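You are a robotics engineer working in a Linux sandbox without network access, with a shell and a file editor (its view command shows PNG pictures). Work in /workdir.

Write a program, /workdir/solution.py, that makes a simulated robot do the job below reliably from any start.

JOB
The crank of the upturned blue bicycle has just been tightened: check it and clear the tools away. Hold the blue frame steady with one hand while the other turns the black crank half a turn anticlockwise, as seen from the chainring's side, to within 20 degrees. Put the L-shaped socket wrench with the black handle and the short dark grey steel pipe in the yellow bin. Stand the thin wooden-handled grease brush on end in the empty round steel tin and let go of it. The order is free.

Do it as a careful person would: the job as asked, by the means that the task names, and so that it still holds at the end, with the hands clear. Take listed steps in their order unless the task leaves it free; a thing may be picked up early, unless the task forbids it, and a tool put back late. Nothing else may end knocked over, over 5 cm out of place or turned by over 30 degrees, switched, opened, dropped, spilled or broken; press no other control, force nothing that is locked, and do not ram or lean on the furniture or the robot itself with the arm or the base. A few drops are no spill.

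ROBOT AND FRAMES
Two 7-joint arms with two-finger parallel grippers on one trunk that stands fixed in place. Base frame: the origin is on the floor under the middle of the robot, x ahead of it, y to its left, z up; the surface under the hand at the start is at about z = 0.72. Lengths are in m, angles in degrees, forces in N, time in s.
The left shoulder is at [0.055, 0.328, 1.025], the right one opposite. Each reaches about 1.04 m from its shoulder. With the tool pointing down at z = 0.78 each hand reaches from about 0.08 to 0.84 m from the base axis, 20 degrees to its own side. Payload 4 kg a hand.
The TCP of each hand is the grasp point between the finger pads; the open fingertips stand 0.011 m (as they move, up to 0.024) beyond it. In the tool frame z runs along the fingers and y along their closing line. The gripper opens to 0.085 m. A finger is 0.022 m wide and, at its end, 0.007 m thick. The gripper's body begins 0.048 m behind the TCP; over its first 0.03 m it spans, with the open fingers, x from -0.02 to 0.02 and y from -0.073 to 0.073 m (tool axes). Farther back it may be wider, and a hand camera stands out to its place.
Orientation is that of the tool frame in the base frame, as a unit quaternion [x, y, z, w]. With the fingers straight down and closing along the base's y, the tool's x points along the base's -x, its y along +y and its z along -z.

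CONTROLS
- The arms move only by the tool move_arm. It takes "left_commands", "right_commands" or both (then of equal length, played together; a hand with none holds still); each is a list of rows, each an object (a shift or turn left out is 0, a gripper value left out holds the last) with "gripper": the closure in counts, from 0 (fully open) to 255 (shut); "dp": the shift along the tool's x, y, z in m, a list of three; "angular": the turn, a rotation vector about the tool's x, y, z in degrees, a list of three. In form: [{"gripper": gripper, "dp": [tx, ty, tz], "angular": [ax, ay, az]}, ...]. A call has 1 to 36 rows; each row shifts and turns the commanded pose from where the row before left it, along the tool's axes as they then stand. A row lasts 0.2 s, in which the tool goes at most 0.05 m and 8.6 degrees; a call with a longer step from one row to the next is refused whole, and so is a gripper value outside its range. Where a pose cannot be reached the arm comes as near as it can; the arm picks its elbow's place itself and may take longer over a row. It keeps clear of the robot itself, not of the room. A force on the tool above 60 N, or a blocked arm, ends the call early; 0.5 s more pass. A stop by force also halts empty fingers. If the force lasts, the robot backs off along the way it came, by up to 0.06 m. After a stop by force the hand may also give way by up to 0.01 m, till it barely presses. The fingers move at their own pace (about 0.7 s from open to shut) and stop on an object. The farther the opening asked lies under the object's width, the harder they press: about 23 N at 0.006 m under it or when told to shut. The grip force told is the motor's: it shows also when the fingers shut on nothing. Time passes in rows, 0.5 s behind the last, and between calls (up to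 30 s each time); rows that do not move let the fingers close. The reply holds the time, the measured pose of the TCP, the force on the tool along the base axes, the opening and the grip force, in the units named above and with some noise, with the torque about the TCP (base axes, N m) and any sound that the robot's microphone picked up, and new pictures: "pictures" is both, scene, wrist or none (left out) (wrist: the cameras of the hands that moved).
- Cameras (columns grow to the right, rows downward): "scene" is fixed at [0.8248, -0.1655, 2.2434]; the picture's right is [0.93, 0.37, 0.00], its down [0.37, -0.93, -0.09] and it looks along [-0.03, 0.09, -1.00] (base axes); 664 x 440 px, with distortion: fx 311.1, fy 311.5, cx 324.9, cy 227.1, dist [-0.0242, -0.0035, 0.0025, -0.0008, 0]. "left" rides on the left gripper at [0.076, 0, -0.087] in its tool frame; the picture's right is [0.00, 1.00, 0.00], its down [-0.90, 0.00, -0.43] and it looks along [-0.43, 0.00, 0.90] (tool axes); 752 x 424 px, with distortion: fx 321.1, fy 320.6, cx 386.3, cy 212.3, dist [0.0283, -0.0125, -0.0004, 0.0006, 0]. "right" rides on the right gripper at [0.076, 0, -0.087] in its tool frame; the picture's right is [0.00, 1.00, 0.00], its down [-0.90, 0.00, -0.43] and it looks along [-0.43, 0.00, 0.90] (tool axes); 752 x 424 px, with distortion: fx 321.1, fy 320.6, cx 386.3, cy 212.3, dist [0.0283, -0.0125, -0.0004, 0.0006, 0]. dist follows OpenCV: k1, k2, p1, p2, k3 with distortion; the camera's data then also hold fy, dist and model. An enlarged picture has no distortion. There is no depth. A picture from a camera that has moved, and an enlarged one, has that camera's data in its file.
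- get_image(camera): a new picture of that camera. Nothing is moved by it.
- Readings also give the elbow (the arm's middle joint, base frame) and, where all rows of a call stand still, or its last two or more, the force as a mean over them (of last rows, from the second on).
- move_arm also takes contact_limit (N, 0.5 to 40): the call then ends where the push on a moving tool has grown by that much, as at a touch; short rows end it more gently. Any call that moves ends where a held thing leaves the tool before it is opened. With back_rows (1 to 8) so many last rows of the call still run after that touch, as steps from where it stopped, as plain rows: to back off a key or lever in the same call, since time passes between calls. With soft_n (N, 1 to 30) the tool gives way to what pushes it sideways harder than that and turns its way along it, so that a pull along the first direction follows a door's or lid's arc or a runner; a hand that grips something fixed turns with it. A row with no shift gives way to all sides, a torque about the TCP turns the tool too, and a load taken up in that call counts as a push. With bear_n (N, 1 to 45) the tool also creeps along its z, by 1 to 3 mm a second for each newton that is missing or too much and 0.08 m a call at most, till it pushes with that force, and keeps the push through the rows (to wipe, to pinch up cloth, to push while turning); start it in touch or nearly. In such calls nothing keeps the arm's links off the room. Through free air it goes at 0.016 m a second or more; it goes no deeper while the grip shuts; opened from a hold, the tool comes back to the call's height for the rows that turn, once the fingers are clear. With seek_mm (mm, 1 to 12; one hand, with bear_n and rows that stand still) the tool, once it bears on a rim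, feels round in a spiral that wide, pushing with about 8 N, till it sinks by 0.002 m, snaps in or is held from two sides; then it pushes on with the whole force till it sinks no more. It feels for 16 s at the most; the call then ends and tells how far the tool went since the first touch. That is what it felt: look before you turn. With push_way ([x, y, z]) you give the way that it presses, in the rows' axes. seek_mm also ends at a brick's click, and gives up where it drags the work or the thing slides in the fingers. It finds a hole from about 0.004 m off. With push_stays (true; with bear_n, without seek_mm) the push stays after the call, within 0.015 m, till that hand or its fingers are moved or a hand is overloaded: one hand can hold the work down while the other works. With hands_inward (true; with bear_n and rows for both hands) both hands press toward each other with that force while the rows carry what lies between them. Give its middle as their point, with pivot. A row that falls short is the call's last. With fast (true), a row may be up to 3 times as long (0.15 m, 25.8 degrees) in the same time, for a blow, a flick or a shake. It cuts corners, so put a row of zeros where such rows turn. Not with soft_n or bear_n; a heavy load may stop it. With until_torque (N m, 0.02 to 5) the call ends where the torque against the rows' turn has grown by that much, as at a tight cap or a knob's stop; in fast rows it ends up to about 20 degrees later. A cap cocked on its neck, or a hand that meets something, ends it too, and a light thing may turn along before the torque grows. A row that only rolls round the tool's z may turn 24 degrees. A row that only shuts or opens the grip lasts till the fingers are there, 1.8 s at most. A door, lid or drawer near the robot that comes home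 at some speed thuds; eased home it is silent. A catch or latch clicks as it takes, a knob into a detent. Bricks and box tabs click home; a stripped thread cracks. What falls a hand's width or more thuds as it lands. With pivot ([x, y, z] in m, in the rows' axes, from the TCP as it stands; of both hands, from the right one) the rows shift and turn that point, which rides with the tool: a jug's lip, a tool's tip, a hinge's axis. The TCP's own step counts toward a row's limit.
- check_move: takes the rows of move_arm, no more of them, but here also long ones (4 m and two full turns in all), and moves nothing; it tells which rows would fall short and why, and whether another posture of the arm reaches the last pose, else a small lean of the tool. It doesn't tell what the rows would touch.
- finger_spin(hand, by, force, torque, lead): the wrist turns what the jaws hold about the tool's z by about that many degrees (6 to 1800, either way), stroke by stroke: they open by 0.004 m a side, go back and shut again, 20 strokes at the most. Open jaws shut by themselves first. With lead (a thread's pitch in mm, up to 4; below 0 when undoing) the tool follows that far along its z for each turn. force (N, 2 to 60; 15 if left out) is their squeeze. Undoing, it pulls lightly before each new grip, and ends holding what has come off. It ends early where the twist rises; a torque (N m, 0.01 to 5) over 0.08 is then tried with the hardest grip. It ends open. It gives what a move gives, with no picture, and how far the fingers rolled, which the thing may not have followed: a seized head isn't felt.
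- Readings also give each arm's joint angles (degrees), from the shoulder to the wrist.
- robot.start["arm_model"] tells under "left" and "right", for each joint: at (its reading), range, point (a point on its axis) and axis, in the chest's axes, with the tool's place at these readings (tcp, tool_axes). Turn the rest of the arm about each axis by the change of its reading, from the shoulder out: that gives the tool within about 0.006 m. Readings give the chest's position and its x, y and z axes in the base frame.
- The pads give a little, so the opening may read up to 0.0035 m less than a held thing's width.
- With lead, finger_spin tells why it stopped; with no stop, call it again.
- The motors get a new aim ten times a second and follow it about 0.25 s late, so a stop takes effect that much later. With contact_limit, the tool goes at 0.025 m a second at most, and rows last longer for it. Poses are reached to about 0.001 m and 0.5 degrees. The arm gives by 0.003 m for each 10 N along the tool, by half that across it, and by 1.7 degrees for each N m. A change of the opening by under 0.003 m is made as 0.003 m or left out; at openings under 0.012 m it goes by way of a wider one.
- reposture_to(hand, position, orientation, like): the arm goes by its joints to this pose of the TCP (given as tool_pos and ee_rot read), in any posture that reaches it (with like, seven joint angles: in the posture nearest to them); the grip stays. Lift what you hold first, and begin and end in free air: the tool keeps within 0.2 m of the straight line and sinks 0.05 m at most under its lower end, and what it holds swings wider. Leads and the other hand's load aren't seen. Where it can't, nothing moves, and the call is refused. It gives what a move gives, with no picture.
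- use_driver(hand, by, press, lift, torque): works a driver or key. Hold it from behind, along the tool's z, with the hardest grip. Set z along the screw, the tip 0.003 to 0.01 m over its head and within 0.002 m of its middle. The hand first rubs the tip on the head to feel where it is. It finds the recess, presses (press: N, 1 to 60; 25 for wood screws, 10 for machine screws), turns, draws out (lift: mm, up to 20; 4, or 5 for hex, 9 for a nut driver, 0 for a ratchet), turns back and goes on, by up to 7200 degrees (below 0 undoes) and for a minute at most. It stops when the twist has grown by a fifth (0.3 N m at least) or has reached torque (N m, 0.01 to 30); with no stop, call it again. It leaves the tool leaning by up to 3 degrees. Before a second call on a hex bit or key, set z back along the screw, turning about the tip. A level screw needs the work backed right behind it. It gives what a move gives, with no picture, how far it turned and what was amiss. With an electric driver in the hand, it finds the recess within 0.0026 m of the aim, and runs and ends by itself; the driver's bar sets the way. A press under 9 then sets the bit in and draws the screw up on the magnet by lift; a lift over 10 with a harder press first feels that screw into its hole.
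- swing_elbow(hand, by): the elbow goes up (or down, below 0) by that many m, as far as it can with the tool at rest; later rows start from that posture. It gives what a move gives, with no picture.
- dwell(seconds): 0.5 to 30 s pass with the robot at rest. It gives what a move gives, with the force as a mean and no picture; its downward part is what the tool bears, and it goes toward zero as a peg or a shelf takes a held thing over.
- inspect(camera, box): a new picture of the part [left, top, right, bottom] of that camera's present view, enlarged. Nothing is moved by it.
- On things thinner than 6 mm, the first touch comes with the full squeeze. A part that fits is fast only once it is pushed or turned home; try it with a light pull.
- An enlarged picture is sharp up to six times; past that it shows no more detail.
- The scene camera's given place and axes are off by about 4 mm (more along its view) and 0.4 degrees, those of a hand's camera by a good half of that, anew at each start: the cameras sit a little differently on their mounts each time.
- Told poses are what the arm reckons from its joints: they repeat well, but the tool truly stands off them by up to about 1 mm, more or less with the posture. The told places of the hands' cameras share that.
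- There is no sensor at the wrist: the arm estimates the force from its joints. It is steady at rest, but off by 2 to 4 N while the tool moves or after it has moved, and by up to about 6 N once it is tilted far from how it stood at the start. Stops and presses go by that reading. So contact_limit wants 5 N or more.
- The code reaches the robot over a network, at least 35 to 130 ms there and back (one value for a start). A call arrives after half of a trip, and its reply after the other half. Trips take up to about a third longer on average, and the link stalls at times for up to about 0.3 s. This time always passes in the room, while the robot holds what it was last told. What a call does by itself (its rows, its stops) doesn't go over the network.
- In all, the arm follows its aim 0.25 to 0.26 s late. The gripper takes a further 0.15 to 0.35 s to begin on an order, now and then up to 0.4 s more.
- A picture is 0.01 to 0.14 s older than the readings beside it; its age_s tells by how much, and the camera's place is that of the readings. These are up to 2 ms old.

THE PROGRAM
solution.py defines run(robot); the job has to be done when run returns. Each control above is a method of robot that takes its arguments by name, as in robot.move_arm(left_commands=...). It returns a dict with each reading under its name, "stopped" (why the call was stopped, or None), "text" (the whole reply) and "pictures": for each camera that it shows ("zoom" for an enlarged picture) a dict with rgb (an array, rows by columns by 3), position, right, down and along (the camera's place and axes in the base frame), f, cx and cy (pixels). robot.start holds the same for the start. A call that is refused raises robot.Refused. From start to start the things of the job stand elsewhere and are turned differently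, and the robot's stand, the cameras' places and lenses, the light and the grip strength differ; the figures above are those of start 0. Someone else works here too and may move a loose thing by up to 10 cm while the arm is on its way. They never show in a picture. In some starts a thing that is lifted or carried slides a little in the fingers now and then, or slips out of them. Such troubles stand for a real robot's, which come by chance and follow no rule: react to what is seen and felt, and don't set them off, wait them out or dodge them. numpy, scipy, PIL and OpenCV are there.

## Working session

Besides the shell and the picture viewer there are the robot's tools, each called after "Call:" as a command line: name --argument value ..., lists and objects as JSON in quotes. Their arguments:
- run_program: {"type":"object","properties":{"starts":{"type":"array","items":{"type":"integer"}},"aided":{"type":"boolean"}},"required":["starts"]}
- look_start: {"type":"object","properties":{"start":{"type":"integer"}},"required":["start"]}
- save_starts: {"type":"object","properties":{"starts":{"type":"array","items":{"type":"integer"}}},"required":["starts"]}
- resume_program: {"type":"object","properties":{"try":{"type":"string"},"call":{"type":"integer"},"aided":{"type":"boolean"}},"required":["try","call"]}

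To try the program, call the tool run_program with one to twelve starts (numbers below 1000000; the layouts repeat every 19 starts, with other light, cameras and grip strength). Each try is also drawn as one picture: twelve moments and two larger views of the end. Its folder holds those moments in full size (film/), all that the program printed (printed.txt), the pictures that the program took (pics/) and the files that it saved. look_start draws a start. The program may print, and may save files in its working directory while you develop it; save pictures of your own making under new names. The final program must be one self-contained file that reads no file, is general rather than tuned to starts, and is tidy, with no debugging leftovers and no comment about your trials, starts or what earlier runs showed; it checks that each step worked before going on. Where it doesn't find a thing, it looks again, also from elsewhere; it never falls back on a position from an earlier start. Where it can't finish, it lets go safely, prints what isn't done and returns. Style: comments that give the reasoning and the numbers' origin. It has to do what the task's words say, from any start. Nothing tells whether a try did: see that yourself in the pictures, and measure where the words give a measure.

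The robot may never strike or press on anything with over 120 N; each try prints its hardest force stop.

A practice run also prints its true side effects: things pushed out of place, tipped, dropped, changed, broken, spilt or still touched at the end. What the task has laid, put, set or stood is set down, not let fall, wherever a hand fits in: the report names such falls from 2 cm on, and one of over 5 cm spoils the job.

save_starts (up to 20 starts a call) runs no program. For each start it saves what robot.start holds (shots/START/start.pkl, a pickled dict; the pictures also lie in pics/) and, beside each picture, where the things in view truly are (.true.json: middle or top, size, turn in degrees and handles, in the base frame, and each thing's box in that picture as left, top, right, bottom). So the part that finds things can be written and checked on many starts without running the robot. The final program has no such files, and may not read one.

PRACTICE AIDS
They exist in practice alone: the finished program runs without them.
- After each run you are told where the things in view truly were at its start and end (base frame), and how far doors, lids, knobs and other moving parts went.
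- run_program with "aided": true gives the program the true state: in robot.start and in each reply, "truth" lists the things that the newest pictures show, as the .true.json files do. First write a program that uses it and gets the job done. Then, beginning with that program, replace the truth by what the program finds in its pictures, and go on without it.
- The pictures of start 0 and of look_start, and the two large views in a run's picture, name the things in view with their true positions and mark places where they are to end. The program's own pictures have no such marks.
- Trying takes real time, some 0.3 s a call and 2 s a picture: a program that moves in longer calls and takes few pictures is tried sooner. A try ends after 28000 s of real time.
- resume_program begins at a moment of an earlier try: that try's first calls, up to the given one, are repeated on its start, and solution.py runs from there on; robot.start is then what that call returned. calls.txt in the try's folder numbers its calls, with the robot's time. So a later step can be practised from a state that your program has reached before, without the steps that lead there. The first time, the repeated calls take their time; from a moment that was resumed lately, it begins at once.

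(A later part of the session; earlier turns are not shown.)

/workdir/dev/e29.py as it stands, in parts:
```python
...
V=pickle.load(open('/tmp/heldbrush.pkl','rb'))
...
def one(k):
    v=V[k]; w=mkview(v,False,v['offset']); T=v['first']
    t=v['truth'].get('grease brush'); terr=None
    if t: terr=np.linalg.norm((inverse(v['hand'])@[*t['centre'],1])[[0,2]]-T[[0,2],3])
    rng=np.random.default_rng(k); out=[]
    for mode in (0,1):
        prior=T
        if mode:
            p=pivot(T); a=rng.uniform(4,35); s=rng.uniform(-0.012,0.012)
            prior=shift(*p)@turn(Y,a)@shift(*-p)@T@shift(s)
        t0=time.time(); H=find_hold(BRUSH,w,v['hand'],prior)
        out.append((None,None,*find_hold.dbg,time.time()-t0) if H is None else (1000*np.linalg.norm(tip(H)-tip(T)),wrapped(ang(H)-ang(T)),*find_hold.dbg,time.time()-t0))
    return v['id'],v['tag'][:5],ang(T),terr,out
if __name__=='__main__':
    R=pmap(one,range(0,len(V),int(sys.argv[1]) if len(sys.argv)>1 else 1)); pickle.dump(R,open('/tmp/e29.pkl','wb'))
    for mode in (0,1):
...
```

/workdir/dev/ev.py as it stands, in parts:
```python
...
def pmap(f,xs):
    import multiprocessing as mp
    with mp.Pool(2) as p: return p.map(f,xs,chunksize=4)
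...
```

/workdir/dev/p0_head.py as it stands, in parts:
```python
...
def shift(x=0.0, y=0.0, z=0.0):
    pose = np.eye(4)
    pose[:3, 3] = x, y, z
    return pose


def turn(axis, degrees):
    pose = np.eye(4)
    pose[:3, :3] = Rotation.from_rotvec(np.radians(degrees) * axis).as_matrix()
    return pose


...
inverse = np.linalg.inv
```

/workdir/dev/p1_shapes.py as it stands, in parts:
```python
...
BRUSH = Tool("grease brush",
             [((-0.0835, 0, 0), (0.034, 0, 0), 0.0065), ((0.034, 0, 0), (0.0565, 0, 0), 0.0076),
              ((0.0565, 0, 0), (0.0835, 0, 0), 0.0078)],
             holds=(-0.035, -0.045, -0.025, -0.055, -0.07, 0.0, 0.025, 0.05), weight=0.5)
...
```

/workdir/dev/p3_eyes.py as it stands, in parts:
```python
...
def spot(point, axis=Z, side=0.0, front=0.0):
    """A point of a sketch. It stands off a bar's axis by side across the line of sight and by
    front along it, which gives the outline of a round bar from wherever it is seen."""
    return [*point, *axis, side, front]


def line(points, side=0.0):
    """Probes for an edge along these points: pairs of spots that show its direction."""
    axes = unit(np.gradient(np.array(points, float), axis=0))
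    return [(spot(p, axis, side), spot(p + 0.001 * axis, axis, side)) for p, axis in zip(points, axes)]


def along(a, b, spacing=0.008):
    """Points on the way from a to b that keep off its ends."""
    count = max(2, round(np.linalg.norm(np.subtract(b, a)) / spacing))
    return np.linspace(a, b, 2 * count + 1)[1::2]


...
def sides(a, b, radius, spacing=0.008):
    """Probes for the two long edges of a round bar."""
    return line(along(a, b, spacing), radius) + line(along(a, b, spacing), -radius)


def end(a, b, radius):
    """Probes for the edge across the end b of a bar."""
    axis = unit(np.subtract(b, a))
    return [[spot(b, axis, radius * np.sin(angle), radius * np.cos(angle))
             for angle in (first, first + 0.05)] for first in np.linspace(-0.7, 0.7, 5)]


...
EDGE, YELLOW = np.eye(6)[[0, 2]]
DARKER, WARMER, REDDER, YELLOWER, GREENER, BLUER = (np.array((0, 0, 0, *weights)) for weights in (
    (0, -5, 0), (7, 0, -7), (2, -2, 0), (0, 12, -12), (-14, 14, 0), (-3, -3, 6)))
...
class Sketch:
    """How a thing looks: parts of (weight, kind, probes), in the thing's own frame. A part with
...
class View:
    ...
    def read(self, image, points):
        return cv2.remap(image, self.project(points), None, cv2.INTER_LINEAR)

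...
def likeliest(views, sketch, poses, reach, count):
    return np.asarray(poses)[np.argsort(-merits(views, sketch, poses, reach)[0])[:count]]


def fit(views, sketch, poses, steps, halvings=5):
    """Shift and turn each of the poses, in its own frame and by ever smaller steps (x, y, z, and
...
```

```bash
cd /workdir/dev; python3 - <<'E'
s=open('e29.py').read()
s=s.replace("for mode in (0,1):","for mode in (0,1,2):").replace("a=rng.uniform(4,35); s=rng.uniform(-0.012,0.012)","a=rng.uniform(10,35)*(mode==1); s=rng.uniform(-0.012,0.012)*(1+(mode==2))").replace("[:22]","[:14]")
s=s.replace("if __name__=='__main__':\n    R=pmap(one,range(0,len(V),int(sys.argv[1]) if len(sys.argv)>1 else 1))","if __name__=='__main__':\n    R=pmap(one,[k for k in range(0,len(V),int(sys.argv[1])) if not V[k]['id'].startswith(('024_start1010/03','023_start1010/07')) or k%3==0])")
open('e29.py','w').write(s)
E
cat > /tmp/patch.py <<'E'
def sketch_held_brush():
    (butt, neck, radius), ferrule, bristles = BRUSH.bars
    borders = [probe for x in (0.032, 0.0555, 0.083)
               for probe in line(along((x, -0.004, 0.005), (x, 0.004, 0.005), 0.002))]
    band = [(spot((outer, 0, 0.005)), spot((inner, 0, 0.005)))
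            for outer, inner in ((0.028, 0.037), (0.06, 0.051))]
    return Sketch((3, EDGE, borders), (1, EDGE, end(neck, (-0.0825,0,0), radius)), (1.5, WARMER, band),
                  (3, EDGE, sides((-0.02,0,0), (0.03,0,0), radius,0.005)))
SK=sketch_held_brush()
def pivot(hold):
    # the point of the tool's axis nearest to the pads' ends
    d=hold[:3,0]; return hold[:3,3]+d*((np.array([0,0,0.018])-hold[:3,3])@d)
old_hold=find_hold
print_=print
def find_hold(tool,view,hand,hold):
    globals()['print']=lambda *a:None
    hold=old_hold(tool,view,hand,hold); globals()['print']=print_
    p=pivot(hold)
    turns=np.array([shift(*p)@turn(Y,a)@shift(*-p)@hold for a in range(-90,91,3)])
    holds=(turns[:,None]@np.array([shift(s) for s in np.arange(-0.05,0.051,0.002)])).reshape(-1,4,4)
    top=likeliest([view],SK,hand@holds,0.002,12)
    pose,m,sh=fit([view],SK,top,(0.001,0.001,0,0,1.5,1),3)
    _,m0,sh0=fit([view],SK,[hand@hold],(0.001,0.001,0,0,0,1),3)
    find_hold.dbg=(m,m0,sh)
    if m<m0+0.17: return hold
    return inverse(hand)@pose
E
python3 e29.py 1
```

```text
  hold grease brush 0.0 0.46 0.46
  hold grease brush -0.011 0.03 -0.1
  hold grease brush 0.02 0.45 -0.37
  hold grease brush 0.0 0.48 0.48
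  hold grease brush -0.015 0.0 -0.12
  hold grease brush 0.011 0.49 -0.13
  hold grease brush 0.002 0.59 0.51
  hold grease brush 0.003 0.42 0.16
  hold grease brush 0.009 0.6 -0.08
  hold grease brush 0.001 0.54 0.5
  hold grease brush -0.01 0.33 -0.07
  hold grease brush 0.014 0.53 -0.02
  hold grease brush 0.001 0.6 0.56
  hold grease brush -0.016 0.56 -0.16
  hold grease brush 0.016 0.59 -0.08
  hold grease brush 0.001 0.59 0.55
  hold grease brush -0.015 0.28 -0.13
  hold grease brush 0.013 0.58 -0.05
  hold grease brush 0.001 0.58 0.54
  hold grease brush 0.0 0.24 0.24
  hold grease brush -0.016 0.58 -0.1
  hold grease brush 0.001 0.54 0.48
  hold grease brush -0.017 0.3 -0.08
  hold grease brush 0.023 0.55 -0.14
  hold grease brush 0.004 0.56 0.44
  hold grease brush -0.003 0.43 0.33
  hold grease brush 0.002 0.54 0.49
  hold grease brush -0.002 0.58 0.45
  hold grease brush -0.003 0.31 0.24
  hold grease brush 0.018 0.58 -0.25
  hold grease brush -0.001 0.55 0.5
  hold grease brush -0.001 0.37 0.34
  hold grease brush -0.009 0.57 -0.03
  hold grease brush -0.001 0.55 0.5
  hold grease brush -0.001 0.26 0.21
  hold grease brush 0.017 0.55 -0.06
  hold grease brush -0.001 0.53 0.5
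  hold grease brush -0.009 0.26 -0.13
  hold grease brush 0.021 0.54 -0.23
  hold grease brush -0.001 0.53 0.5
  hold grease brush -0.005 0.58 0.16
  hold grease brush 0.009 0.54 -0.1
  hold grease brush -0.001 0.54 0.47
  hold grease brush -0.006 0.47 0.27
  hold grease brush -0.006 0.55 -0.11
  hold grease brush -0.001 0.48 0.37
  hold grease brush 0.011 0.41 0.01
  hold grease brush 0.0 0.45 0.45
  hold grease brush -0.002 0.48 0.41
  hold grease brush -0.008 0.41 0.18
  hold grease brush 0.007 0.5 -0.13
  hold grease brush -0.001 0.51 0.38
  hold grease brush 0.0 0.26 0.26
  hold grease brush 0.01 0.48 -0.01
  hold grease brush -0.001 0.51 0.38
  hold grease brush -0.012 0.44 -0.01
  hold grease brush -0.009 0.48 -0.0
  hold grease brush -0.001 0.47 0.33
  hold grease brush -0.002 0.36 0.28
  hold grease brush -0.022 0.47 -0.1
  hold grease brush 0.001 0.41 0.39
  hold grease brush -0.013 0.29 0.0
  hold grease brush 0.023 0.44 -0.18
  hold grease brush 0.001 0.6 0.57
  hold grease brush -0.009 0.27 -0.05
  hold grease brush -0.015 0.6 -0.14
  hold grease brush 0.001 0.62 0.54
  hold grease brush 0.038 0.31 0.14
  hold grease brush -0.008 0.64 -0.03
  hold grease brush 0.0 0.5 0.5
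  hold grease brush 0.001 0.28 0.22
  hold grease brush -0.017 0.51 -0.16
  hold grease brush 0.001 0.53 0.5
  hold grease brush -0.009 0.4 0.26
  hold grease brush -0.008 0.54 -0.02
  hold grease brush 0.001 0.54 0.51
  hold grease brush -0.009 0.43 0.25
  hold grease brush -0.005 0.54 0.0
  hold grease brush 0.001 0.47 0.43
  hold grease brush -0.009 0.33 0.12
  hold grease brush -0.021 0.47 -0.06
  hold grease brush 0.0 0.58 0.58
  hold grease brush 0.001 0.28 0.06
  hold grease brush 0.014 0.59 -0.09
  hold grease brush 0.001 0.6 0.55
  hold grease brush 0.007 0.3 0.06
  hold grease brush -0.009 0.61 -0.02
  hold grease brush 0.001 0.58 0.53
  hold grease brush 0.0 0.25 0.25
  hold grease brush 0.009 0.59 -0.06
  hold grease brush 0.001 0.64 0.53
  hold grease brush -0.014 0.53 -0.12
  hold grease brush 0.015 0.64 -0.01
  hold grease brush 0.001 0.63 0.53
  hold grease brush -0.017 0.34 -0.12
  hold grease brush 0.007 0.64 0.07
  hold grease brush 0.0 0.56 0.56
  hold grease brush 0.003 0.37 0.29
  hold grease brush 0.008 0.57 0.01
  hold grease brush -0.002 0.26 0.17
  hold grease brush -0.003 0.23 0.14
  hold grease brush 0.0 0.23 0.23
  hold grease brush 0.0 0.51 0.51
  hold grease brush -0.009 0.22 -0.03
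  hold grease brush -0.005 0.52 -0.11
  hold grease brush 0.0 0.54 0.54
  hold grease brush -0.002 0.5 0.38
  hold grease brush 0.009 0.55 -0.02
  hold grease brush 0.002 0.63 0.5
  hold grease brush 0.004 0.29 0.04
  hold grease brush 0.021 0.65 -0.2
  hold grease brush 0.0 0.46 0.46
  hold grease brush -0.001 0.37 0.29
  hold grease brush -0.021 0.47 -0.04
  hold grease brush 0.0 0.47 0.47
  hold grease brush 0.0 0.25 0.25
  hold grease brush -0.008 0.47 -0.15
  hold grease brush 0.003 0.53 0.47
  hold grease brush 0.0 0.36 0.36
  hold grease brush -0.006 0.53 -0.19
  hold grease brush 0.0 0.42 0.42
  hold grease brush 0.032 0.29 0.07
  hold grease brush -0.003 0.44 0.02
  hold grease brush -0.001 0.62 0.47
  hold grease brush 0.003 0.35 0.14
  hold grease brush -0.006 0.64 0.05
  hold grease brush -0.001 0.55 0.38
  hold grease brush -0.008 0.33 -0.02
  hold grease brush -0.025 0.55 0.15
  hold grease brush -0.001 0.54 0.46
  hold grease brush 0.007 0.37 0.21
  hold grease brush 0.008 0.52 -0.04
  hold grease brush 0.0 0.64 0.64
  hold grease brush -0.007 0.48 -0.06
  hold grease brush -0.01 0.66 -0.01
  hold grease brush 0.0 0.46 0.46
  hold grease brush -0.006 0.38 -0.03
  hold grease brush 0.025 0.48 -0.14
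  hold grease brush 0.0 0.46 0.46
  hold grease brush -0.006 0.39 0.06
  hold grease brush 0.005 0.48 0.28
  hold grease brush -0.001 0.26 0.19
  hold grease brush 0.034 0.21 -0.12
  hold grease brush 0.009 0.26 0.06
  hold grease brush 0.001 0.55 0.49
  hold grease brush -0.007 0.32 -0.13
  hold grease brush 0.002 0.56 0.47
  hold grease brush 0.0 0.61 0.61
  hold grease brush 0.0 0.25 0.25
  hold grease brush -0.023 0.61 -0.02
  hold grease brush 0.0 0.58 0.58
  hold grease brush -0.013 0.32 -0.1
  hold grease brush 0.01 0.58 -0.03
  hold grease brush 0.001 0.54 0.5
  hold grease brush -0.012 0.48 0.06
  hold grease brush -0.021 0.53 -0.02
  hold grease brush 0.001 0.57 0.53
  hold grease brush -0.011 0.26 0.03
  hold grease brush 0.019 0.57 -0.18
  hold grease brush 0.0 0.53 0.53
  hold grease brush -0.017 0.29 -0.1
  hold grease brush 0.0 0.54 0.54
  hold grease brush 0.0 0.41 0.41
  hold grease brush 0.01 0.33 -0.04
  hold grease brush 0.0 0.41 0.41
  hold grease brush 0.002 0.58 0.5
  hold grease brush 0.0 0.37 0.37
  hold grease brush -0.009 0.58 0.05
  hold grease brush 0.001 0.55 0.51
  hold grease brush -0.011 0.45 0.07
  hold grease brush 0.024 0.54 -0.16
  hold grease brush 0.001 0.53 0.5
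  hold grease brush 0.006 0.4 0.09
  hold grease brush -0.004 0.53 0.16
  hold grease brush 0.001 0.55 0.47
  hold grease brush 0.008 0.34 -0.09
  hold grease brush -0.009 0.52 0.03
  hold grease brush 0.001 0.55 0.48
  hold grease brush 0.0 0.27 0.27
  hold grease brush -0.014 0.58 0.03
  hold grease brush 0.0 0.56 0.56
  hold grease brush 0.006 0.26 -0.01
  hold grease brush -0.008 0.56 -0.1
  hold grease brush 0.0 0.48 0.48
  hold grease brush 0.002 0.41 0.31
  hold grease brush -0.006 0.51 0.25
  hold grease brush 0.0 0.61 0.61
  hold grease brush 0.0 0.25 0.25
  hold grease brush 0.015 0.63 -0.08
  hold grease brush 0.001 0.62 0.57
  hold grease brush 0.001 0.27 0.19
  hold grease brush 0.016 0.62 -0.05
  hold grease brush 0.001 0.57 0.53
  hold grease brush 0.001 0.34 0.24
  hold grease brush 0.006 0.57 0.25
  hold grease brush 0.001 0.48 0.43
  hold grease brush 0.0 0.35 0.35
  hold grease brush -0.018 0.48 -0.16
  hold grease brush 0.001 0.45 0.42
  hold grease brush 0.004 0.34 0.14
  hold grease brush 0.006 0.46 0.19
  hold grease brush 0.0 0.53 0.53
  hold grease brush 0.0 0.24 0.24
  hold grease brush 0.017 0.52 -0.03
  hold grease brush 0.002 0.52 0.41
  hold grease brush 0.006 0.43 0.05
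  hold grease brush 0.008 0.52 -0.01
  hold grease brush -0.001 0.58 0.55
  hold grease brush 0.001 0.29 0.26
  hold grease brush -0.007 0.58 -0.03
  hold grease brush -0.001 0.48 0.45
  hold grease brush -0.017 0.35 -0.1
  hold grease brush -0.022 0.48 0.03
  hold grease brush 0.0 0.51 0.51
  hold grease brush -0.009 0.49 0.06
  hold grease brush 0.02 0.51 -0.19
  hold grease brush -0.001 0.5 0.47
  hold grease brush 0.001 0.26 0.21
  hold grease brush 0.018 0.5 -0.09
  hold grease brush -0.001 0.5 0.47
  hold grease brush -0.001 0.3 0.26
  hold grease brush 0.012 0.5 0.0
  hold grease brush 0.0 0.47 0.47
  hold grease brush 0.0 0.33 0.33
  hold grease brush 0.008 0.46 0.13
  hold grease brush 0.002 0.51 0.45
  hold grease brush  hold grease brush 0.001 0.66 0.57
  hold grease brush 0.005 0.4 0.18
  hold grease brush 0.025 0.65 -0.18
  hold grease brush 0.001 0.6 0.54
  hold grease brush 0.05 0.28 -0.16
  hold grease brush -0.021 0.58 -0.09
  hold grease brush 0.001 0.6 0.52
  hold grease brush -0.001 0.41 0.2
  hold grease brush 0.021 0.59 -0.23
  hold grease brush 0.001 0.5 0.45
  hold grease brush 0.001 0.42 0.38
  hold grease brush -0.003 0.49 0.19
  hold grease brush 0.001 0.54 0.51
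  hold grease brush -0.018 0.55 -0.14
  hold grease brush -0.013 0.54 -0.03
  hold grease brush 0.0 0.58 0.58
  hold grease brush 0.006 0.34 0.02
  hold grease brush -0.013 0.58 0.04
  hold grease brush 0.0 0.56 0.56
  hold grease brush 0.0 0.2 0.2
  hold grease brush 0.016 0.58 -0.19
  hold grease brush 0.002 0.58 0.48
  hold grease brush -0.002 0.51 0.3
  hold grease brush 0.025 0.59 -0.2
  hold grease brush 0.002 0.59 0.5
  hold grease brush -0.003 0.38 0.19
  hold grease brush 0.01 0.6 -0.1
  hold grease brush 0.003 0.57 0.44
  hold grease brush 0.046 0.34 0.14
  hold grease brush 0.01 0.58 -0.06
  hold grease brush 0.003 0.6 0.52
  hold grease brush -0.009 0.53 0.06
  hold grease brush 0.023 0.6 -0.1
  hold grease brush 0.003 0.6 0.52
  hold grease brush -0.015 0.51 -0.11
  hold grease brush 0.024 0.6 -0.09
  hold grease brush -0.001 0.54 0.5
  hold grease brush -0.006 0.45 0.2
  hold grease brush -0.001 0.53 0.5
  hold grease brush -0.002 0.51 0.46
  hold grease brush 0.007 0.5 0.04
  hold grease brush 0.004 0.51 0.34
  hold grease brush -0.002 0.58 0.49
  hold grease brush -0.001 0.32 0.3
  hold grease brush -0.012 0.58 0.01
  hold grease brush -0.002 0.62 0.48
  hold grease brush -0.003 0.3 0.14
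  hold grease brush 0.006 0.64 0.24
  hold grease brush 0.0 0.59 0.59
  hold grease brush -0.003 0.56 0.17
  hold grease brush 0.003 0.58 0.36
  hold grease brush -0.001 0.57 0.53
  hold grease brush -0.012 0.28 -0.07
  hold grease brush -0.011 0.57 -0.05
  hold grease brush 0.001 0.46 0.41
  hold grease brush -0.001 0.4 0.29
  hold grease brush -0.005 0.48 -0.09
  hold grease brush 0.001 0.46 0.4
  hold grease brush -0.011 0.46 0.09
  hold grease brush 0.011 0.47 -0.13
  hold grease brush 0.0 0.51 0.51
  hold grease brush 0.001 0.46 0.42
  hold grease brush -0.023 0.51 -0.07
  hold grease brush 0.001 0.57 0.53
  hold grease brush -0.011 0.38 0.02
  hold grease brush -0.014 0.57 -0.2
  hold grease brush 0.0 0.51 0.51
  hold grease brush 0.012 0.36 -0.07
  hold grease brush -0.003 0.56 0.18
  hold grease brush 0.0 0.57 0.57
  hold grease brush -0.012 0.32 -0.01
  hold grease brush 0.019 0.57 -0.22
  hold grease brush 0.0 0.59 0.59
  hold grease brush -0.012 0.38 -0.04
  hold grease brush 0.023 0.6 -0.12
  hold grease brush 0.0 0.54 0.54
  hold grease brush -0.011 0.45 -0.01
  hold grease brush -0.021 0.53 -0.04
  hold grease brush 0.0 0.51 0.51
  hold grease brush -0.006 0.55 0.01
  hold grease brush -0.003 0.52 0.23
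  hold grease brush 0.002 0.6 0.49
  hold grease brush -0.007 0.33 -0.14
  hold grease brush 0.015 0.6 0.0
  hold grease brush 0.001 0.56 0.48
  hold grease brush 0.005 0.48 0.18
  hold grease brush -0.022 0.58 -0.03
  hold grease brush -0.001 0.57 0.52
  hold grease brush -0.008 0.44 -0.01
  hold grease brush -0.011 0.57 -0.08
  hold grease brush -0.001 0.61 0.54
  hold grease brush -0.006 0.41 0.0
  hold grease brush 0.009 0.61 -0.08
  hold grease brush 0.0 0.56 0.56
  hold grease brush -0.012 0.4 0.02
  hold grease brush -0.001 0.57 0.54
  hold grease brush 0.0 0.5 0.5
  hold grease brush -0.019 0.48 -0.13
  hold grease brush -0.006 0.5 -0.16
  hold grease brush 0.0 0.5 0.5
  hold grease brush -0.012 0.39 0.08
  hold grease brush -0.01 0.5 0.05
  hold grease brush 0.001 0.55 0.51
  hold grease brush -0.015 0.51 -0.08
  hold grease brush -0.021 0.54 0.02
  hold grease brush 0.003 0.63 0.49
  hold grease brush -0.005 0.56 0.18
  hold grease brush -0.004 0.63 0.19
  hold grease brush 0.0 0.56 0.56
  hold grease brush -0.016 0.31 -0.09
  hold grease brush -0.011 0.57 0.07
  hold grease brush -0.002 0.58 0.45
  hold grease brush 0.033 0.29 0.05
  hold grease brush 0.006 0.58 0.18
  hold grease brush 0.0 0.53 0.53
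  hold grease brush -0.02 0.49 -0.09
  hold grease brush -0.015 0.54 -0.12
  hold grease brush 0.0 0.51 0.51
  hold grease brush 0.002 0.27 0.12
  hold grease brush 0.022 0.51 -0.15
  hold grease brush -0.001 0.54 0.48
  hold grease brush -0.012 0.33 -0.13
  hold grease brush -0.019 0.57 -0.13
  hold grease brush -0.001 0.41 0.38
  hold grease brush -0.004 0.45 0.27
  hold grease brush 0.0 0.41 0.41
  hold grease brush 0.0 0.6 0.6
  hold grease brush 0.001 0.31 0.11
  hold grease brush 0.006 0.6 0.12
  hold grease brush 0.0 0.59 0.59
  hold grease brush -0.006 0.44 -0.06
  hold grease brush 0.001 0.59 0.55
  hold grease brush 0.001 0.61 0.58
  hold grease brush 0.001 0.31 0.28
  hold grease brush 0.009 0.61 -0.1
  hold grease brush 0.001 0.58 0.55
  hold grease brush 0.001 0.21 0.18
  hold grease brush 0.004 0.58 0.38
  hold grease brush 0.0 0.49 0.49
  hold grease brush -0.012 0.54 0.05
  hold grease brush 0.024 0.51 -0.18
  hold grease brush 0.0 0.48 0.48
  hold grease brush -0.02 0.41 -0.08
  hold grease brush 0.007 0.5 0.11
  hold grease brush 0.001 0.52 0.5
  hold grease brush -0.007 0.33 0.06
  hold grease brush 0.023 0.52 -0.13
  hold grease brush 0.0 0.46 0.46
  hold grease brush -0.001 0.33 0.28
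  hold grease brush -0.002 0.49 0.05
  hold grease brush 0.0 0.5 0.5
  hold grease brush -0.006 0.46 -0.0
  hold grease brush 0.011 0.51 -0.09
  hold grease brush 0.001 0.54 0.51
  hold grease brush 0.0 0.53 0.53
  hold grease brush -0.016 0.55 -0.1
  hold grease brush 0.002 0.6 0.53
  hold grease brush -0.002 0.34 0.25
  hold grease brush 0.01 0.6 -0.03
  hold grease brush 0.0 0.52 0.52
  hold grease brush -0.01 0.32 0.03
  hold grease brush 0.009 0.52 0.02
  hold grease brush 0.0 0.51 0.51
  hold grease brush 0.001 0.3 0.26
  hold grease brush 0.0 0.51 0.51
  hold grease brush -0.001 0.37 0.29
  hold grease brush 0.005 0.47 0.13
  hold grease brush -0.009 0.38 0.05
  hold grease brush 0.0 0.37 0.37
  hold grease brush -0.011 0.37 0.04
  hold grease brush -0.019 0.38 -0.09
  hold grease brush 0.0 0.61 0.61
  hold grease brush 0.003 0.31 -0.01
  hold grease brush 0.007 0.61 0.01
  hold grease brush 0.001 0.58 0.55
  hold grease brush 0.034 0.28 -0.07
  hold grease brush 0.015 0.57 0.01
  hold grease brush 0.0 0.57 0.57
  hold grease brush -0.008 0.25 -0.01
  hold grease brush 0.017 0.57 -0.0
  hold grease brush 0.0 0.55 0.55
  hold grease brush -0.014 0.27 -0.16
  hold grease brush -0.011 0.55 0.02
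  hold grease brush 0.0 0.56 0.56
  hold grease brush 0.0 0.23 0.23
  hold grease brush 0.016 0.58 -0.0
  hold grease brush 0.0 0.5 0.5
  hold grease brush -0.016 0.43 -0.14
  hold grease brush -0.023 0.5 -0.01
< truncated lines 416-1181 >
... -0.06
  hold grease brush -0.002 0.55 0.45
  hold grease brush -0.006 0.42 0.13
  hold grease brush 0.003 0.53 0.35
  hold grease brush 0.001 0.62 0.6
  hold grease brush 0.0 0.23 0.23
  hold grease brush -0.007 0.62 -0.15
  hold grease brush 0.0 0.55 0.55
  hold grease brush -0.005 0.34 0.18
  hold grease brush -0.02 0.55 -0.1
  hold grease brush -0.004 0.52 0.44
  hold grease brush -0.006 0.3 0.04
  hold grease brush 0.014 0.53 -0.02
  hold grease brush -0.004 0.54 0.44
  hold grease brush 0.0 0.23 0.23
  hold grease brush 0.015 0.53 -0.07
  hold grease brush 0.0 0.6 0.6
  hold grease brush -0.009 0.55 -0.0
  hold grease brush -0.006 0.62 0.1
  hold grease brush 0.001 0.59 0.49
  hold grease brush -0.008 0.47 0.05
  hold grease brush 0.014 0.61 -0.07
  hold grease brush 0.001 0.61 0.54
  hold grease brush -0.002 0.31 0.25
  hold grease brush -0.007 0.61 -0.06
  hold grease brush 0.001 0.6 0.51
  hold grease brush -0.001 0.28 0.25
  hold grease brush -0.001 0.59 0.46
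  hold grease brush 0.0 0.57 0.57
  hold grease brush -0.004 0.37 0.25
  hold grease brush 0.011 0.57 -0.12
  hold grease brush 0.0 0.55 0.55
  hold grease brush -0.002 0.38 0.21
  hold grease brush -0.024 0.54 -0.11
  hold grease brush 0.0 0.58 0.58
  hold grease brush 0.032 0.31 0.06
  hold grease brush -0.008 0.58 -0.16
  hold grease brush 0.001 0.55 0.53
  hold grease brush -0.012 0.42 0.04
  hold grease brush -0.021 0.55 -0.06
  hold grease brush 0.0 0.57 0.57
  hold grease brush -0.009 0.52 -0.01
  hold grease brush 0.016 0.58 -0.07
  hold grease brush 0.001 0.59 0.53
  hold grease brush -0.01 0.28 -0.13
  hold grease brush 0.015 0.58 -0.04
  hold grease brush 0.001 0.55 0.53
  hold grease brush -0.007 0.49 -0.04
  hold grease brush 0.0 0.54 0.54
  hold grease brush 0.0 0.59 0.59
  hold grease brush -0.02 0.43 -0.06
  hold grease brush -0.003 0.58 0.36
  hold grease brush 0.0 0.53 0.53
  hold grease brush -0.013 0.29 0.03
  hold grease brush 0.022 0.54 -0.17
  hold grease brush 0.0 0.56 0.56
  hold grease brush 0.032 0.32 0.21
  hold grease brush 0.02 0.56 -0.26
  hold grease brush 0.0 0.56 0.56
  hold grease brush -0.006 0.52 0.04
  hold grease brush -0.021 0.57 -0.03
  hold grease brush 0.0 0.55 0.55
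  hold grease brush 0.025 0.27 -0.05
  hold grease brush 0.013 0.55 -0.02
  hold grease brush 0.002 0.57 0.46
  hold grease brush 0.008 0.5 0.06
  hold grease brush -0.019 0.56 -0.12
  hold grease brush 0.001 0.53 0.5
  hold grease brush 0.025 0.26 -0.03
  hold grease brush -0.002 0.52 0.33
  hold grease brush 0.0 0.6 0.6
  hold grease brush -0.007 0.37 0.25
  hold grease brush -0.016 0.59 -0.03
  hold grease brush 0.0 0.61 0.61
  hold grease brush -0.011 0.59 0.04
  hold grease brush -0.013 0.61 0.06
  hold grease brush 0.0 0.55 0.55
  hold grease brush -0.014 0.52 -0.11
  hold grease brush 0.015 0.56 -0.02
  hold grease brush 0.003 0.62 0.41
  hold grease brush 0.0 0.48 0.48
  hold grease brush -0.004 0.62 0.19
  hold grease brush 0.0 0.63 0.63
  hold grease brush -0.016 0.36 -0.1
  hold grease brush 0.0 0.63 0.63
  hold grease brush 0.0 0.54 0.54
  hold grease brush -0.015 0.52 -0.15
  hold grease brush -0.014 0.54 0.02
  hold grease brush 0.0 0.56 0.56
  hold grease brush -0.003 0.47 0.35
  hold grease brush 0.017 0.57 -0.04
  hold grease brush 0.001 0.57 0.54
  hold grease brush -0.017 0.51 -0.11
  hold grease brush 0.01 0.57 0.03
  hold grease brush -0.011 0.48 -0.08
  hold grease brush 0.008 0.37 -0.12
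  hold grease brush -0.01 0.48 -0.07
  hold grease brush 0.001 0.6 0.58
  hold grease brush -0.014 0.53 -0.09
  hold grease brush 0.01 0.59 -0.05
  hold grease brush 0.0 0.6 0.6
  hold grease brush 0.014 0.54 -0.05
  hold grease brush 0.0 0.59 0.59
  hold grease brush 0.0 0.6 0.6
  hold grease brush 0.002 0.39 0.3
  hold grease brush 0.023 0.6 -0.14
  hold grease brush 0.0 0.59 0.59
  hold grease brush -0.002 0.48 0.2
  hold grease brush -0.019 0.59 -0.19
  hold grease brush 0.0 0.63 0.63
  hold grease brush -0.019 0.47 -0.13
  hold grease brush 0.002 0.62 0.48
  hold grease brush -0.038 0.37 0.09
  hold grease brush -0.016 0.33 -0.09
  hold grease brush -0.033 0.37 -0.04
  hold grease brush 0.0 0.62 0.62
  hold grease brush -0.018 0.47 -0.01
  hold grease brush 0.01 0.62 -0.09
  hold grease brush 0.001 0.56 0.5
  hold grease brush 0.01 0.35 -0.1
  hold grease brush 0.018 0.58 -0.22
  hold grease brush 0.001 0.65 0.62
  hold grease brush -0.021 0.39 0.1
  hold grease brush 0.005 0.65 0.37
  hold grease brush 0.006 0.64 0.2
  hold grease brush 0.029 0.38 0.22
  hold grease brush -0.005 0.64 0.28
  hold grease brush 0.004 0.57 0.41
  hold grease brush 0.013 0.48 -0.0
  hold grease brush 0.011 0.57 0.0
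  hold grease brush 0.0 0.71 0.71
  hold grease brush -0.033 0.33 0.14
  hold grease brush -0.008 0.7 0.0
  hold grease brush 0.0 0.63 0.63
  hold grease brush -0.026 0.32 0.05
  hold grease brush 0.009 0.64 0.03
  hold grease brush 0.0 0.34 0.34
  hold grease brush -0.005 0.35 0.21
  hold grease brush -0.014 0.35 0.25
  hold grease brush 0.002 0.33 0.26
  hold grease brush -0.008 0.34 0.2
  hold grease brush 0.0 0.3 0.3
  hold grease brush 0.0 0.67 0.67
  hold grease brush -0.009 0.47 -0.06
  hold grease brush 0.0 0.68 0.68
  hold grease brush 0.0 0.6 0.6
  hold grease brush -0.008 0.43 0.14
  hold grease brush -0.02 0.6 -0.2
  hold grease brush 0.0 0.56 0.56
  hold grease brush 0.012 0.39 -0.14
  hold grease brush -0.018 0.6 -0.17
  hold grease brush 0.001 0.59 0.54
  hold grease brush 0.0 0.41 0.41
  hold grease brush 0.012 0.59 -0.11
  hold grease brush 0.0 0.69 0.69
  hold grease brush -0.01 0.5 -0.22
  hold grease brush -0.015 0.69 -0.03
  hold grease brush 0.001 0.67 0.61
  hold grease brush 0.009 0.25 -0.19
  hold grease brush -0.015 0.67 0.02
  hold grease brush 0.0 0.34 0.34
  hold grease brush 0.048 0.23 -0.12
  hold grease brush 0.022 0.34 -0.01
  hold grease brush 0.0 0.32 0.32
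  hold grease brush 0.002 0.29 0.06
  hold grease brush 0.017 0.33 0.08
  hold grease brush 0.002 0.65 0.47
  hold grease brush 0.001 0.45 0.42
  hold grease brush -0.011 0.64 0.09
  hold grease brush 0.002 0.64 0.5
  hold grease brush 0.046 0.3 -0.03
  hold grease brush 0.0 0.64 0.64
  hold grease brush 0.005 0.55 0.28
  hold grease brush 0.016 0.35 -0.13
  hold grease brush 0.0 0.56 0.56
  hold grease brush 0.005 0.61 0.27
  hold grease brush -0.008 0.38 -0.03
  hold grease brush 0.024 0.62 -0.16
  hold grease brush 0.003 0.63 0.35
  hold grease brush 0.0 0.39 0.39
  hold grease brush 0.014 0.63 -0.18
  hold grease brush 0.003 0.62 0.4
  hold grease brush -0.019 0.63 -0.24
  hold grease brush 0.005 0.68 0.3
  hold grease brush 0.025 0.38 0.01
  hold grease brush -0.007 0.67 -0.05
  hold grease brush 0.002 0.57 0.39
  hold grease brush -0.002 0.44 0.32
  hold grease brush 0.007 0.6 0.28
  hold grease brush 0.005 0.61 0.35
  hold grease brush -0.001 0.45 0.37
  hold grease brush -0.018 0.6 -0.3
  hold grease brush 0.004 0.65 0.29
  hold grease brush 0.008 0.36 -0.19
  hold grease brush -0.018 0.65 -0.35
  hold grease brush 0.006 0.59 0.32
  hold grease brush -0.019 0.36 -0.16
  hold grease brush 0.02 0.59 -0.12
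  hold grease brush 0.001 0.35 0.32
  hold grease brush -0.019 0.37 0.21
  hold grease brush 0.014 0.35 0.01
  hold grease brush 0.001 0.31 0.29
  hold grease brush 0.001 0.31 0.1
  hold grease brush 0.011 0.31 0.06
  hold grease brush 0.0 0.59 0.59
  hold grease brush 0.005 0.31 0.03
  hold grease brush -0.021 0.59 0.02
  hold grease brush 0.0 0.61 0.61
  hold grease brush -0.006 0.36 0.18
  hold grease brush 0.022 0.61 -0.2
  hold grease brush 0.003 0.58 0.45
  hold grease brush 0.013 0.36 -0.04
  hold grease brush 0.0 0.58 0.58
  hold grease brush 0.004 0.52 0.39
  hold grease brush -0.01 0.3 -0.07
  hold grease brush 0.017 0.51 -0.08
  hold grease brush -0.003 0.62 0.4
  hold grease brush -0.026 0.37 -0.09
  hold grease brush -0.025 0.62 -0.36
  hold grease brush -0.001 0.6 0.57
  hold grease brush -0.005 0.4 0.2
  hold grease brush -0.025 0.62 -0.26
  hold grease brush 0.0 0.59 0.59
  hold grease brush -0.02 0.33 -0.13
  hold grease brush -0.003 0.58 0.29
  hold grease brush 0.0 0.54 0.54
  hold grease brush 0.04 0.31 -0.01
  hold grease brush -0.015 0.58 -0.07
  hold grease brush 0.0 0.31 0.31
  hold grease brush 0.045 0.3 0.15
  hold grease brush 0.002 0.3 0.15
  hold grease brush 0.0 0.3 0.3
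  hold grease brush 0.01 0.31 -0.02
  hold grease brush -0.001 0.33 0.28
  hold grease brush 0.0 0.46 0.46
  hold grease brush -0.02 0.31 -0.19
  hold grease brush -0.011 0.46 -0.21
  hold grease brush 0.0 0.5 0.5
  hold grease brush -0.02 0.44 -0.14
  hold grease brush -0.003 0.49 0.3
  hold grease brush 0.001 0.53 0.41
  hold grease brush -0.006 0.41 0.01
  hold grease brush -0.003 0.54 0.34
  hold grease brush 0.001 0.47 0.4
  hold grease brush -0.02 0.36 -0.31
  hold grease brush -0.023 0.46 -0.4
  hold grease brush 0.0 0.46 0.46
  hold grease brush -0.017 0.41 -0.17
  hold grease brush -0.003 0.46 0.28
  hold grease brush -0.001 0.45 0.37
  hold grease brush 0.033 0.33 0.01
  hold grease brush 0.0 0.44 0.44
  hold grease brush 0.0 0.28 0.28
  hold grease brush 0.003 0.29 0.11
  hold grease brush 0.0 0.27 0.27
 -0.023 0.44 -0.18
  hold grease brush 0.003 0.64 0.41
  hold grease brush 0.005 0.63 0.29
  hold grease brush 0.012 0.32 -0.15
  hold grease brush 0.009 0.64 0.04
  hold grease brush 0.006 0.64 0.3
  hold grease brush -0.011 0.5 -0.1
  hold grease brush -0.009 0.64 0.04
  hold grease brush 0.001 0.34 0.31
  hold grease brush -0.011 0.3 0.19
  hold grease brush 0.003 0.32 0.11
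  hold grease brush -0.001 0.34 0.31
  hold grease brush 0.0 0.25 0.25
  hold grease brush 0.019 0.35 -0.03
  hold grease brush 0.0 0.61 0.61
  hold grease brush 0.002 0.33 0.2
  hold grease brush 0.011 0.61 -0.07
  hold grease brush 0.0 0.54 0.54
  hold grease brush 0.003 0.3 0.13
  hold grease brush 0.006 0.54 0.25
  hold grease brush 0.002 0.59 0.43
  hold grease brush -0.009 0.47 -0.06
  hold grease brush -0.018 0.6 -0.19
  hold grease brush 0.002 0.59 0.46
  hold grease brush -0.004 0.48 0.24
  hold grease brush 0.019 0.61 -0.21
  hold grease brush -0.002 0.57 0.49
  hold grease brush -0.01 0.39 0.14
  hold grease brush -0.017 0.57 -0.15
  hold grease brush -0.002 0.53 0.44
  hold grease brush 0.0 0.34 0.34
  hold grease brush -0.019 0.53 -0.3
  hold grease brush 0.0 0.65 0.65
  hold grease brush -0.009 0.47 -0.21
  hold grease brush 0.001 0.66 0.59
  hold grease brush 0.0 0.58 0.58
  hold grease brush -0.026 0.46 -0.14
  hold grease brush 0.013 0.58 -0.02
  hold grease brush 0.001 0.31 0.28
  hold grease brush 0.0 0.25 0.25
  hold grease brush 0.0 0.25 0.25
  hold grease brush 0.001 0.29 0.27
  hold grease brush 0.0 0.3 0.3
  hold grease brush 0.05 0.3 -0.01
  hold grease brush -0.001 0.49 0.43
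  hold grease brush -0.023 0.42 0.01
  hold grease brush 0.019 0.49 -0.31
  hold grease brush 0.0 0.45 0.45
  hold grease brush -0.018 0.33 -0.17
  hold grease brush 0.004 0.45 0.12
  hold grease brush -0.001 0.6 0.56
  hold grease brush -0.01 0.36 0.1
  hold grease brush -0.003 0.61 0.43
  hold grease brush -0.001 0.6 0.57
  hold grease brush -0.011 0.32 -0.14
  hold grease brush -0.005 0.61 0.1
  hold grease brush 0.0 0.46 0.46
  hold grease brush -0.013 0.36 -0.26
  hold grease brush 0.019 0.45 -0.29
  hold grease brush 0.0 0.48 0.48
  hold grease brush -0.019 0.36 -0.16
  hold grease brush 0.005 0.5 0.15
mode 0 n 499 zero 244 tip err pct [1.  2.  3.  5.  6.3] >8 9 None 0 merit [0.41 0.55 0.68] t 0.14
    023_start1010/075 look_ ang 30 truth off None [37.16, 15.75, 0.67, 0.36, 0.98]
    024_start1010/029 take< ang 0 truth off None [28.69, 13.5, 0.77, 0.41, 0.88]
    024_start1010/030 run<< ang 0 truth off None [28.0, 0.0, 0.38, 0.28, 0.12]
    021_start76/049 carry ang 30 truth off None [18.59, 7.5, 0.61, 0.41, 0.86]
    021_start76/048 look_ ang 30 truth off None [17.69, 7.5, 0.57, 0.37, 0.88]
    020_start67/048 look_ ang 30 truth off None [16.34, 7.12, 0.7, 0.52, 1.0]
    015_start41/037 stand ang 22 truth off 0 [15.02, -6.38, 0.55, 0.36, 0.79]
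    017_start6/035 look_ ang 170 truth off None [9.04, -3.0, 0.5, 0.32, 0.7]
    025_start1003/028 look_ ang 42 truth off 3 [8.96, 6.0, 0.66, 0.48, 0.98]
    025_start34/010 take< ang 42 truth off 2 [7.62, -3.37, 0.63, 0.45, 0.98]
    025_start67/013 look_ ang 42 truth off 3 [6.26, -2.63, 0.64, 0.46, 0.98]
    025_start1007/030 look_ ang 60 truth off 3 [6.0, 0.0, 0.69, 0.67, 0.97]
    025_start1007/032 run<< ang 60 truth off 3 [6.0, 0.0, 0.77, 0.77, 0.98]
    025_start1003/034 look_ ang 52 truth off 5 [6.0, 0.0, 0.75, 0.7, 0.95]
mode 1 n 499 zero 0 tip err pct [ 3.2  5.7 10.6 23.8 37.7] >8 69 None 0 merit [0.41 0.54 0.68] t 0.13
    024_start1010/033 run<< ang 0 truth off None [127.32, -77.69, 0.41, 0.24, 0.32]
    024_start1010/030 run<< ang 0 truth off None [127.22, -77.74, 0.41, 0.15, 0.33]
    018_start13/024 look_ ang 30 truth off None [96.15, -29.96, 0.47, 0.33, 0.86]
    025_start1009/037 look_ ang 10 truth off 0 [66.52, -25.8, 0.38, 0.28, 0.33]
    025_start1009/035 take< ang 10 truth off 1 [56.54, -22.99, 0.49, 0.32, 0.56]
    025_start67/018 take< ang 10 truth off 2 [49.9, -20.29, 0.39, 0.36, 0.29]
    015_start48/037 stand ang 30 truth off 1 [48.7, -25.82, 0.53, 0.41, 0.79]
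    010_start17/033 stand ang 22 truth off 2 [45.99, 23.42, 0.51, 0.21, 0.98]
    025_start1009/038 run<< ang 10 truth off 1 [43.19, -17.4, 0.43, 0.39, 0.54]
    020_start81/059 carry ang 30 truth off None [39.1, -18.78, 0.57, 0.46, 0.88]
    010_start11/029 stand ang 30 truth off 0 [37.63, -18.11, 0.59, 0.48, 0.88]
    023_start1010/075 look_ ang 30 truth off None [37.26, 17.22, 0.65, 0.09, 0.98]
    017_start6/025 take< ang -150 truth off None [34.28, 16.35, 0.35, 0.15, 0.12]
    010_start14/029 stand ang 30 truth off 1 [32.28, -15.33, 0.56, 0.43, 0.88]
mode 2 n 499 zero 4 tip err pct [ 1.1  2.4  4.   5.6 14.4] >8 19 None 0 merit [0.45 0.54 0.68] t 0.12
    024_start1010/033 run<< ang 0 truth off None [127.72, -77.99, 0.41, 0.15, 0.32]
    023_start1010/075 look_ ang 30 truth off None [37.16, 17.25, 0.65, 0.36, 0.98]
    024_start1010/029 take< ang 0 truth off None [28.68, 13.5, 0.77, 0.43, 0.88]
    024_start1010/030 run<< ang 0 truth off None [28.35, 0.0, 0.38, 0.28, 0.19]
    021_start76/049 carry ang 30 truth off None [18.05, 7.13, 0.61, 0.23, 0.86]
    021_start76/048 look_ ang 30 truth off None [17.69, 7.5, 0.57, 0.21, 0.88]
    020_start67/049 carry ang 30 truth off None [17.43, 7.87, 0.59, 0.42, 0.98]
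    020_start67/048 look_ ang 30 truth off None [16.33, 7.12, 0.7, 0.52, 1.0]
    015_start41/037 stand ang 22 truth off 0 [15.05, -6.38, 0.55, 0.24, 0.79]
    025_start1009/038 run<< ang 10 truth off 1 [14.81, 0.0, 0.42, 0.33, 0.54]
    025_start1003/049 look_ ang 10 truth off 1 [14.35, 0.0, 0.54, 0.42, 0.56]
    010_start12/029 stand ang 22 truth off 0 [13.02, 0.0, 0.48, 0.36, 0.95]
    017_start6/025 take< ang -150 truth off None [12.5, 0.0, 0.35, 0.24, 0.12]
    025_start34/010 take< ang 42 truth off 2 [12.2, -6.38, 0.68, 0.5, 0.99]
```

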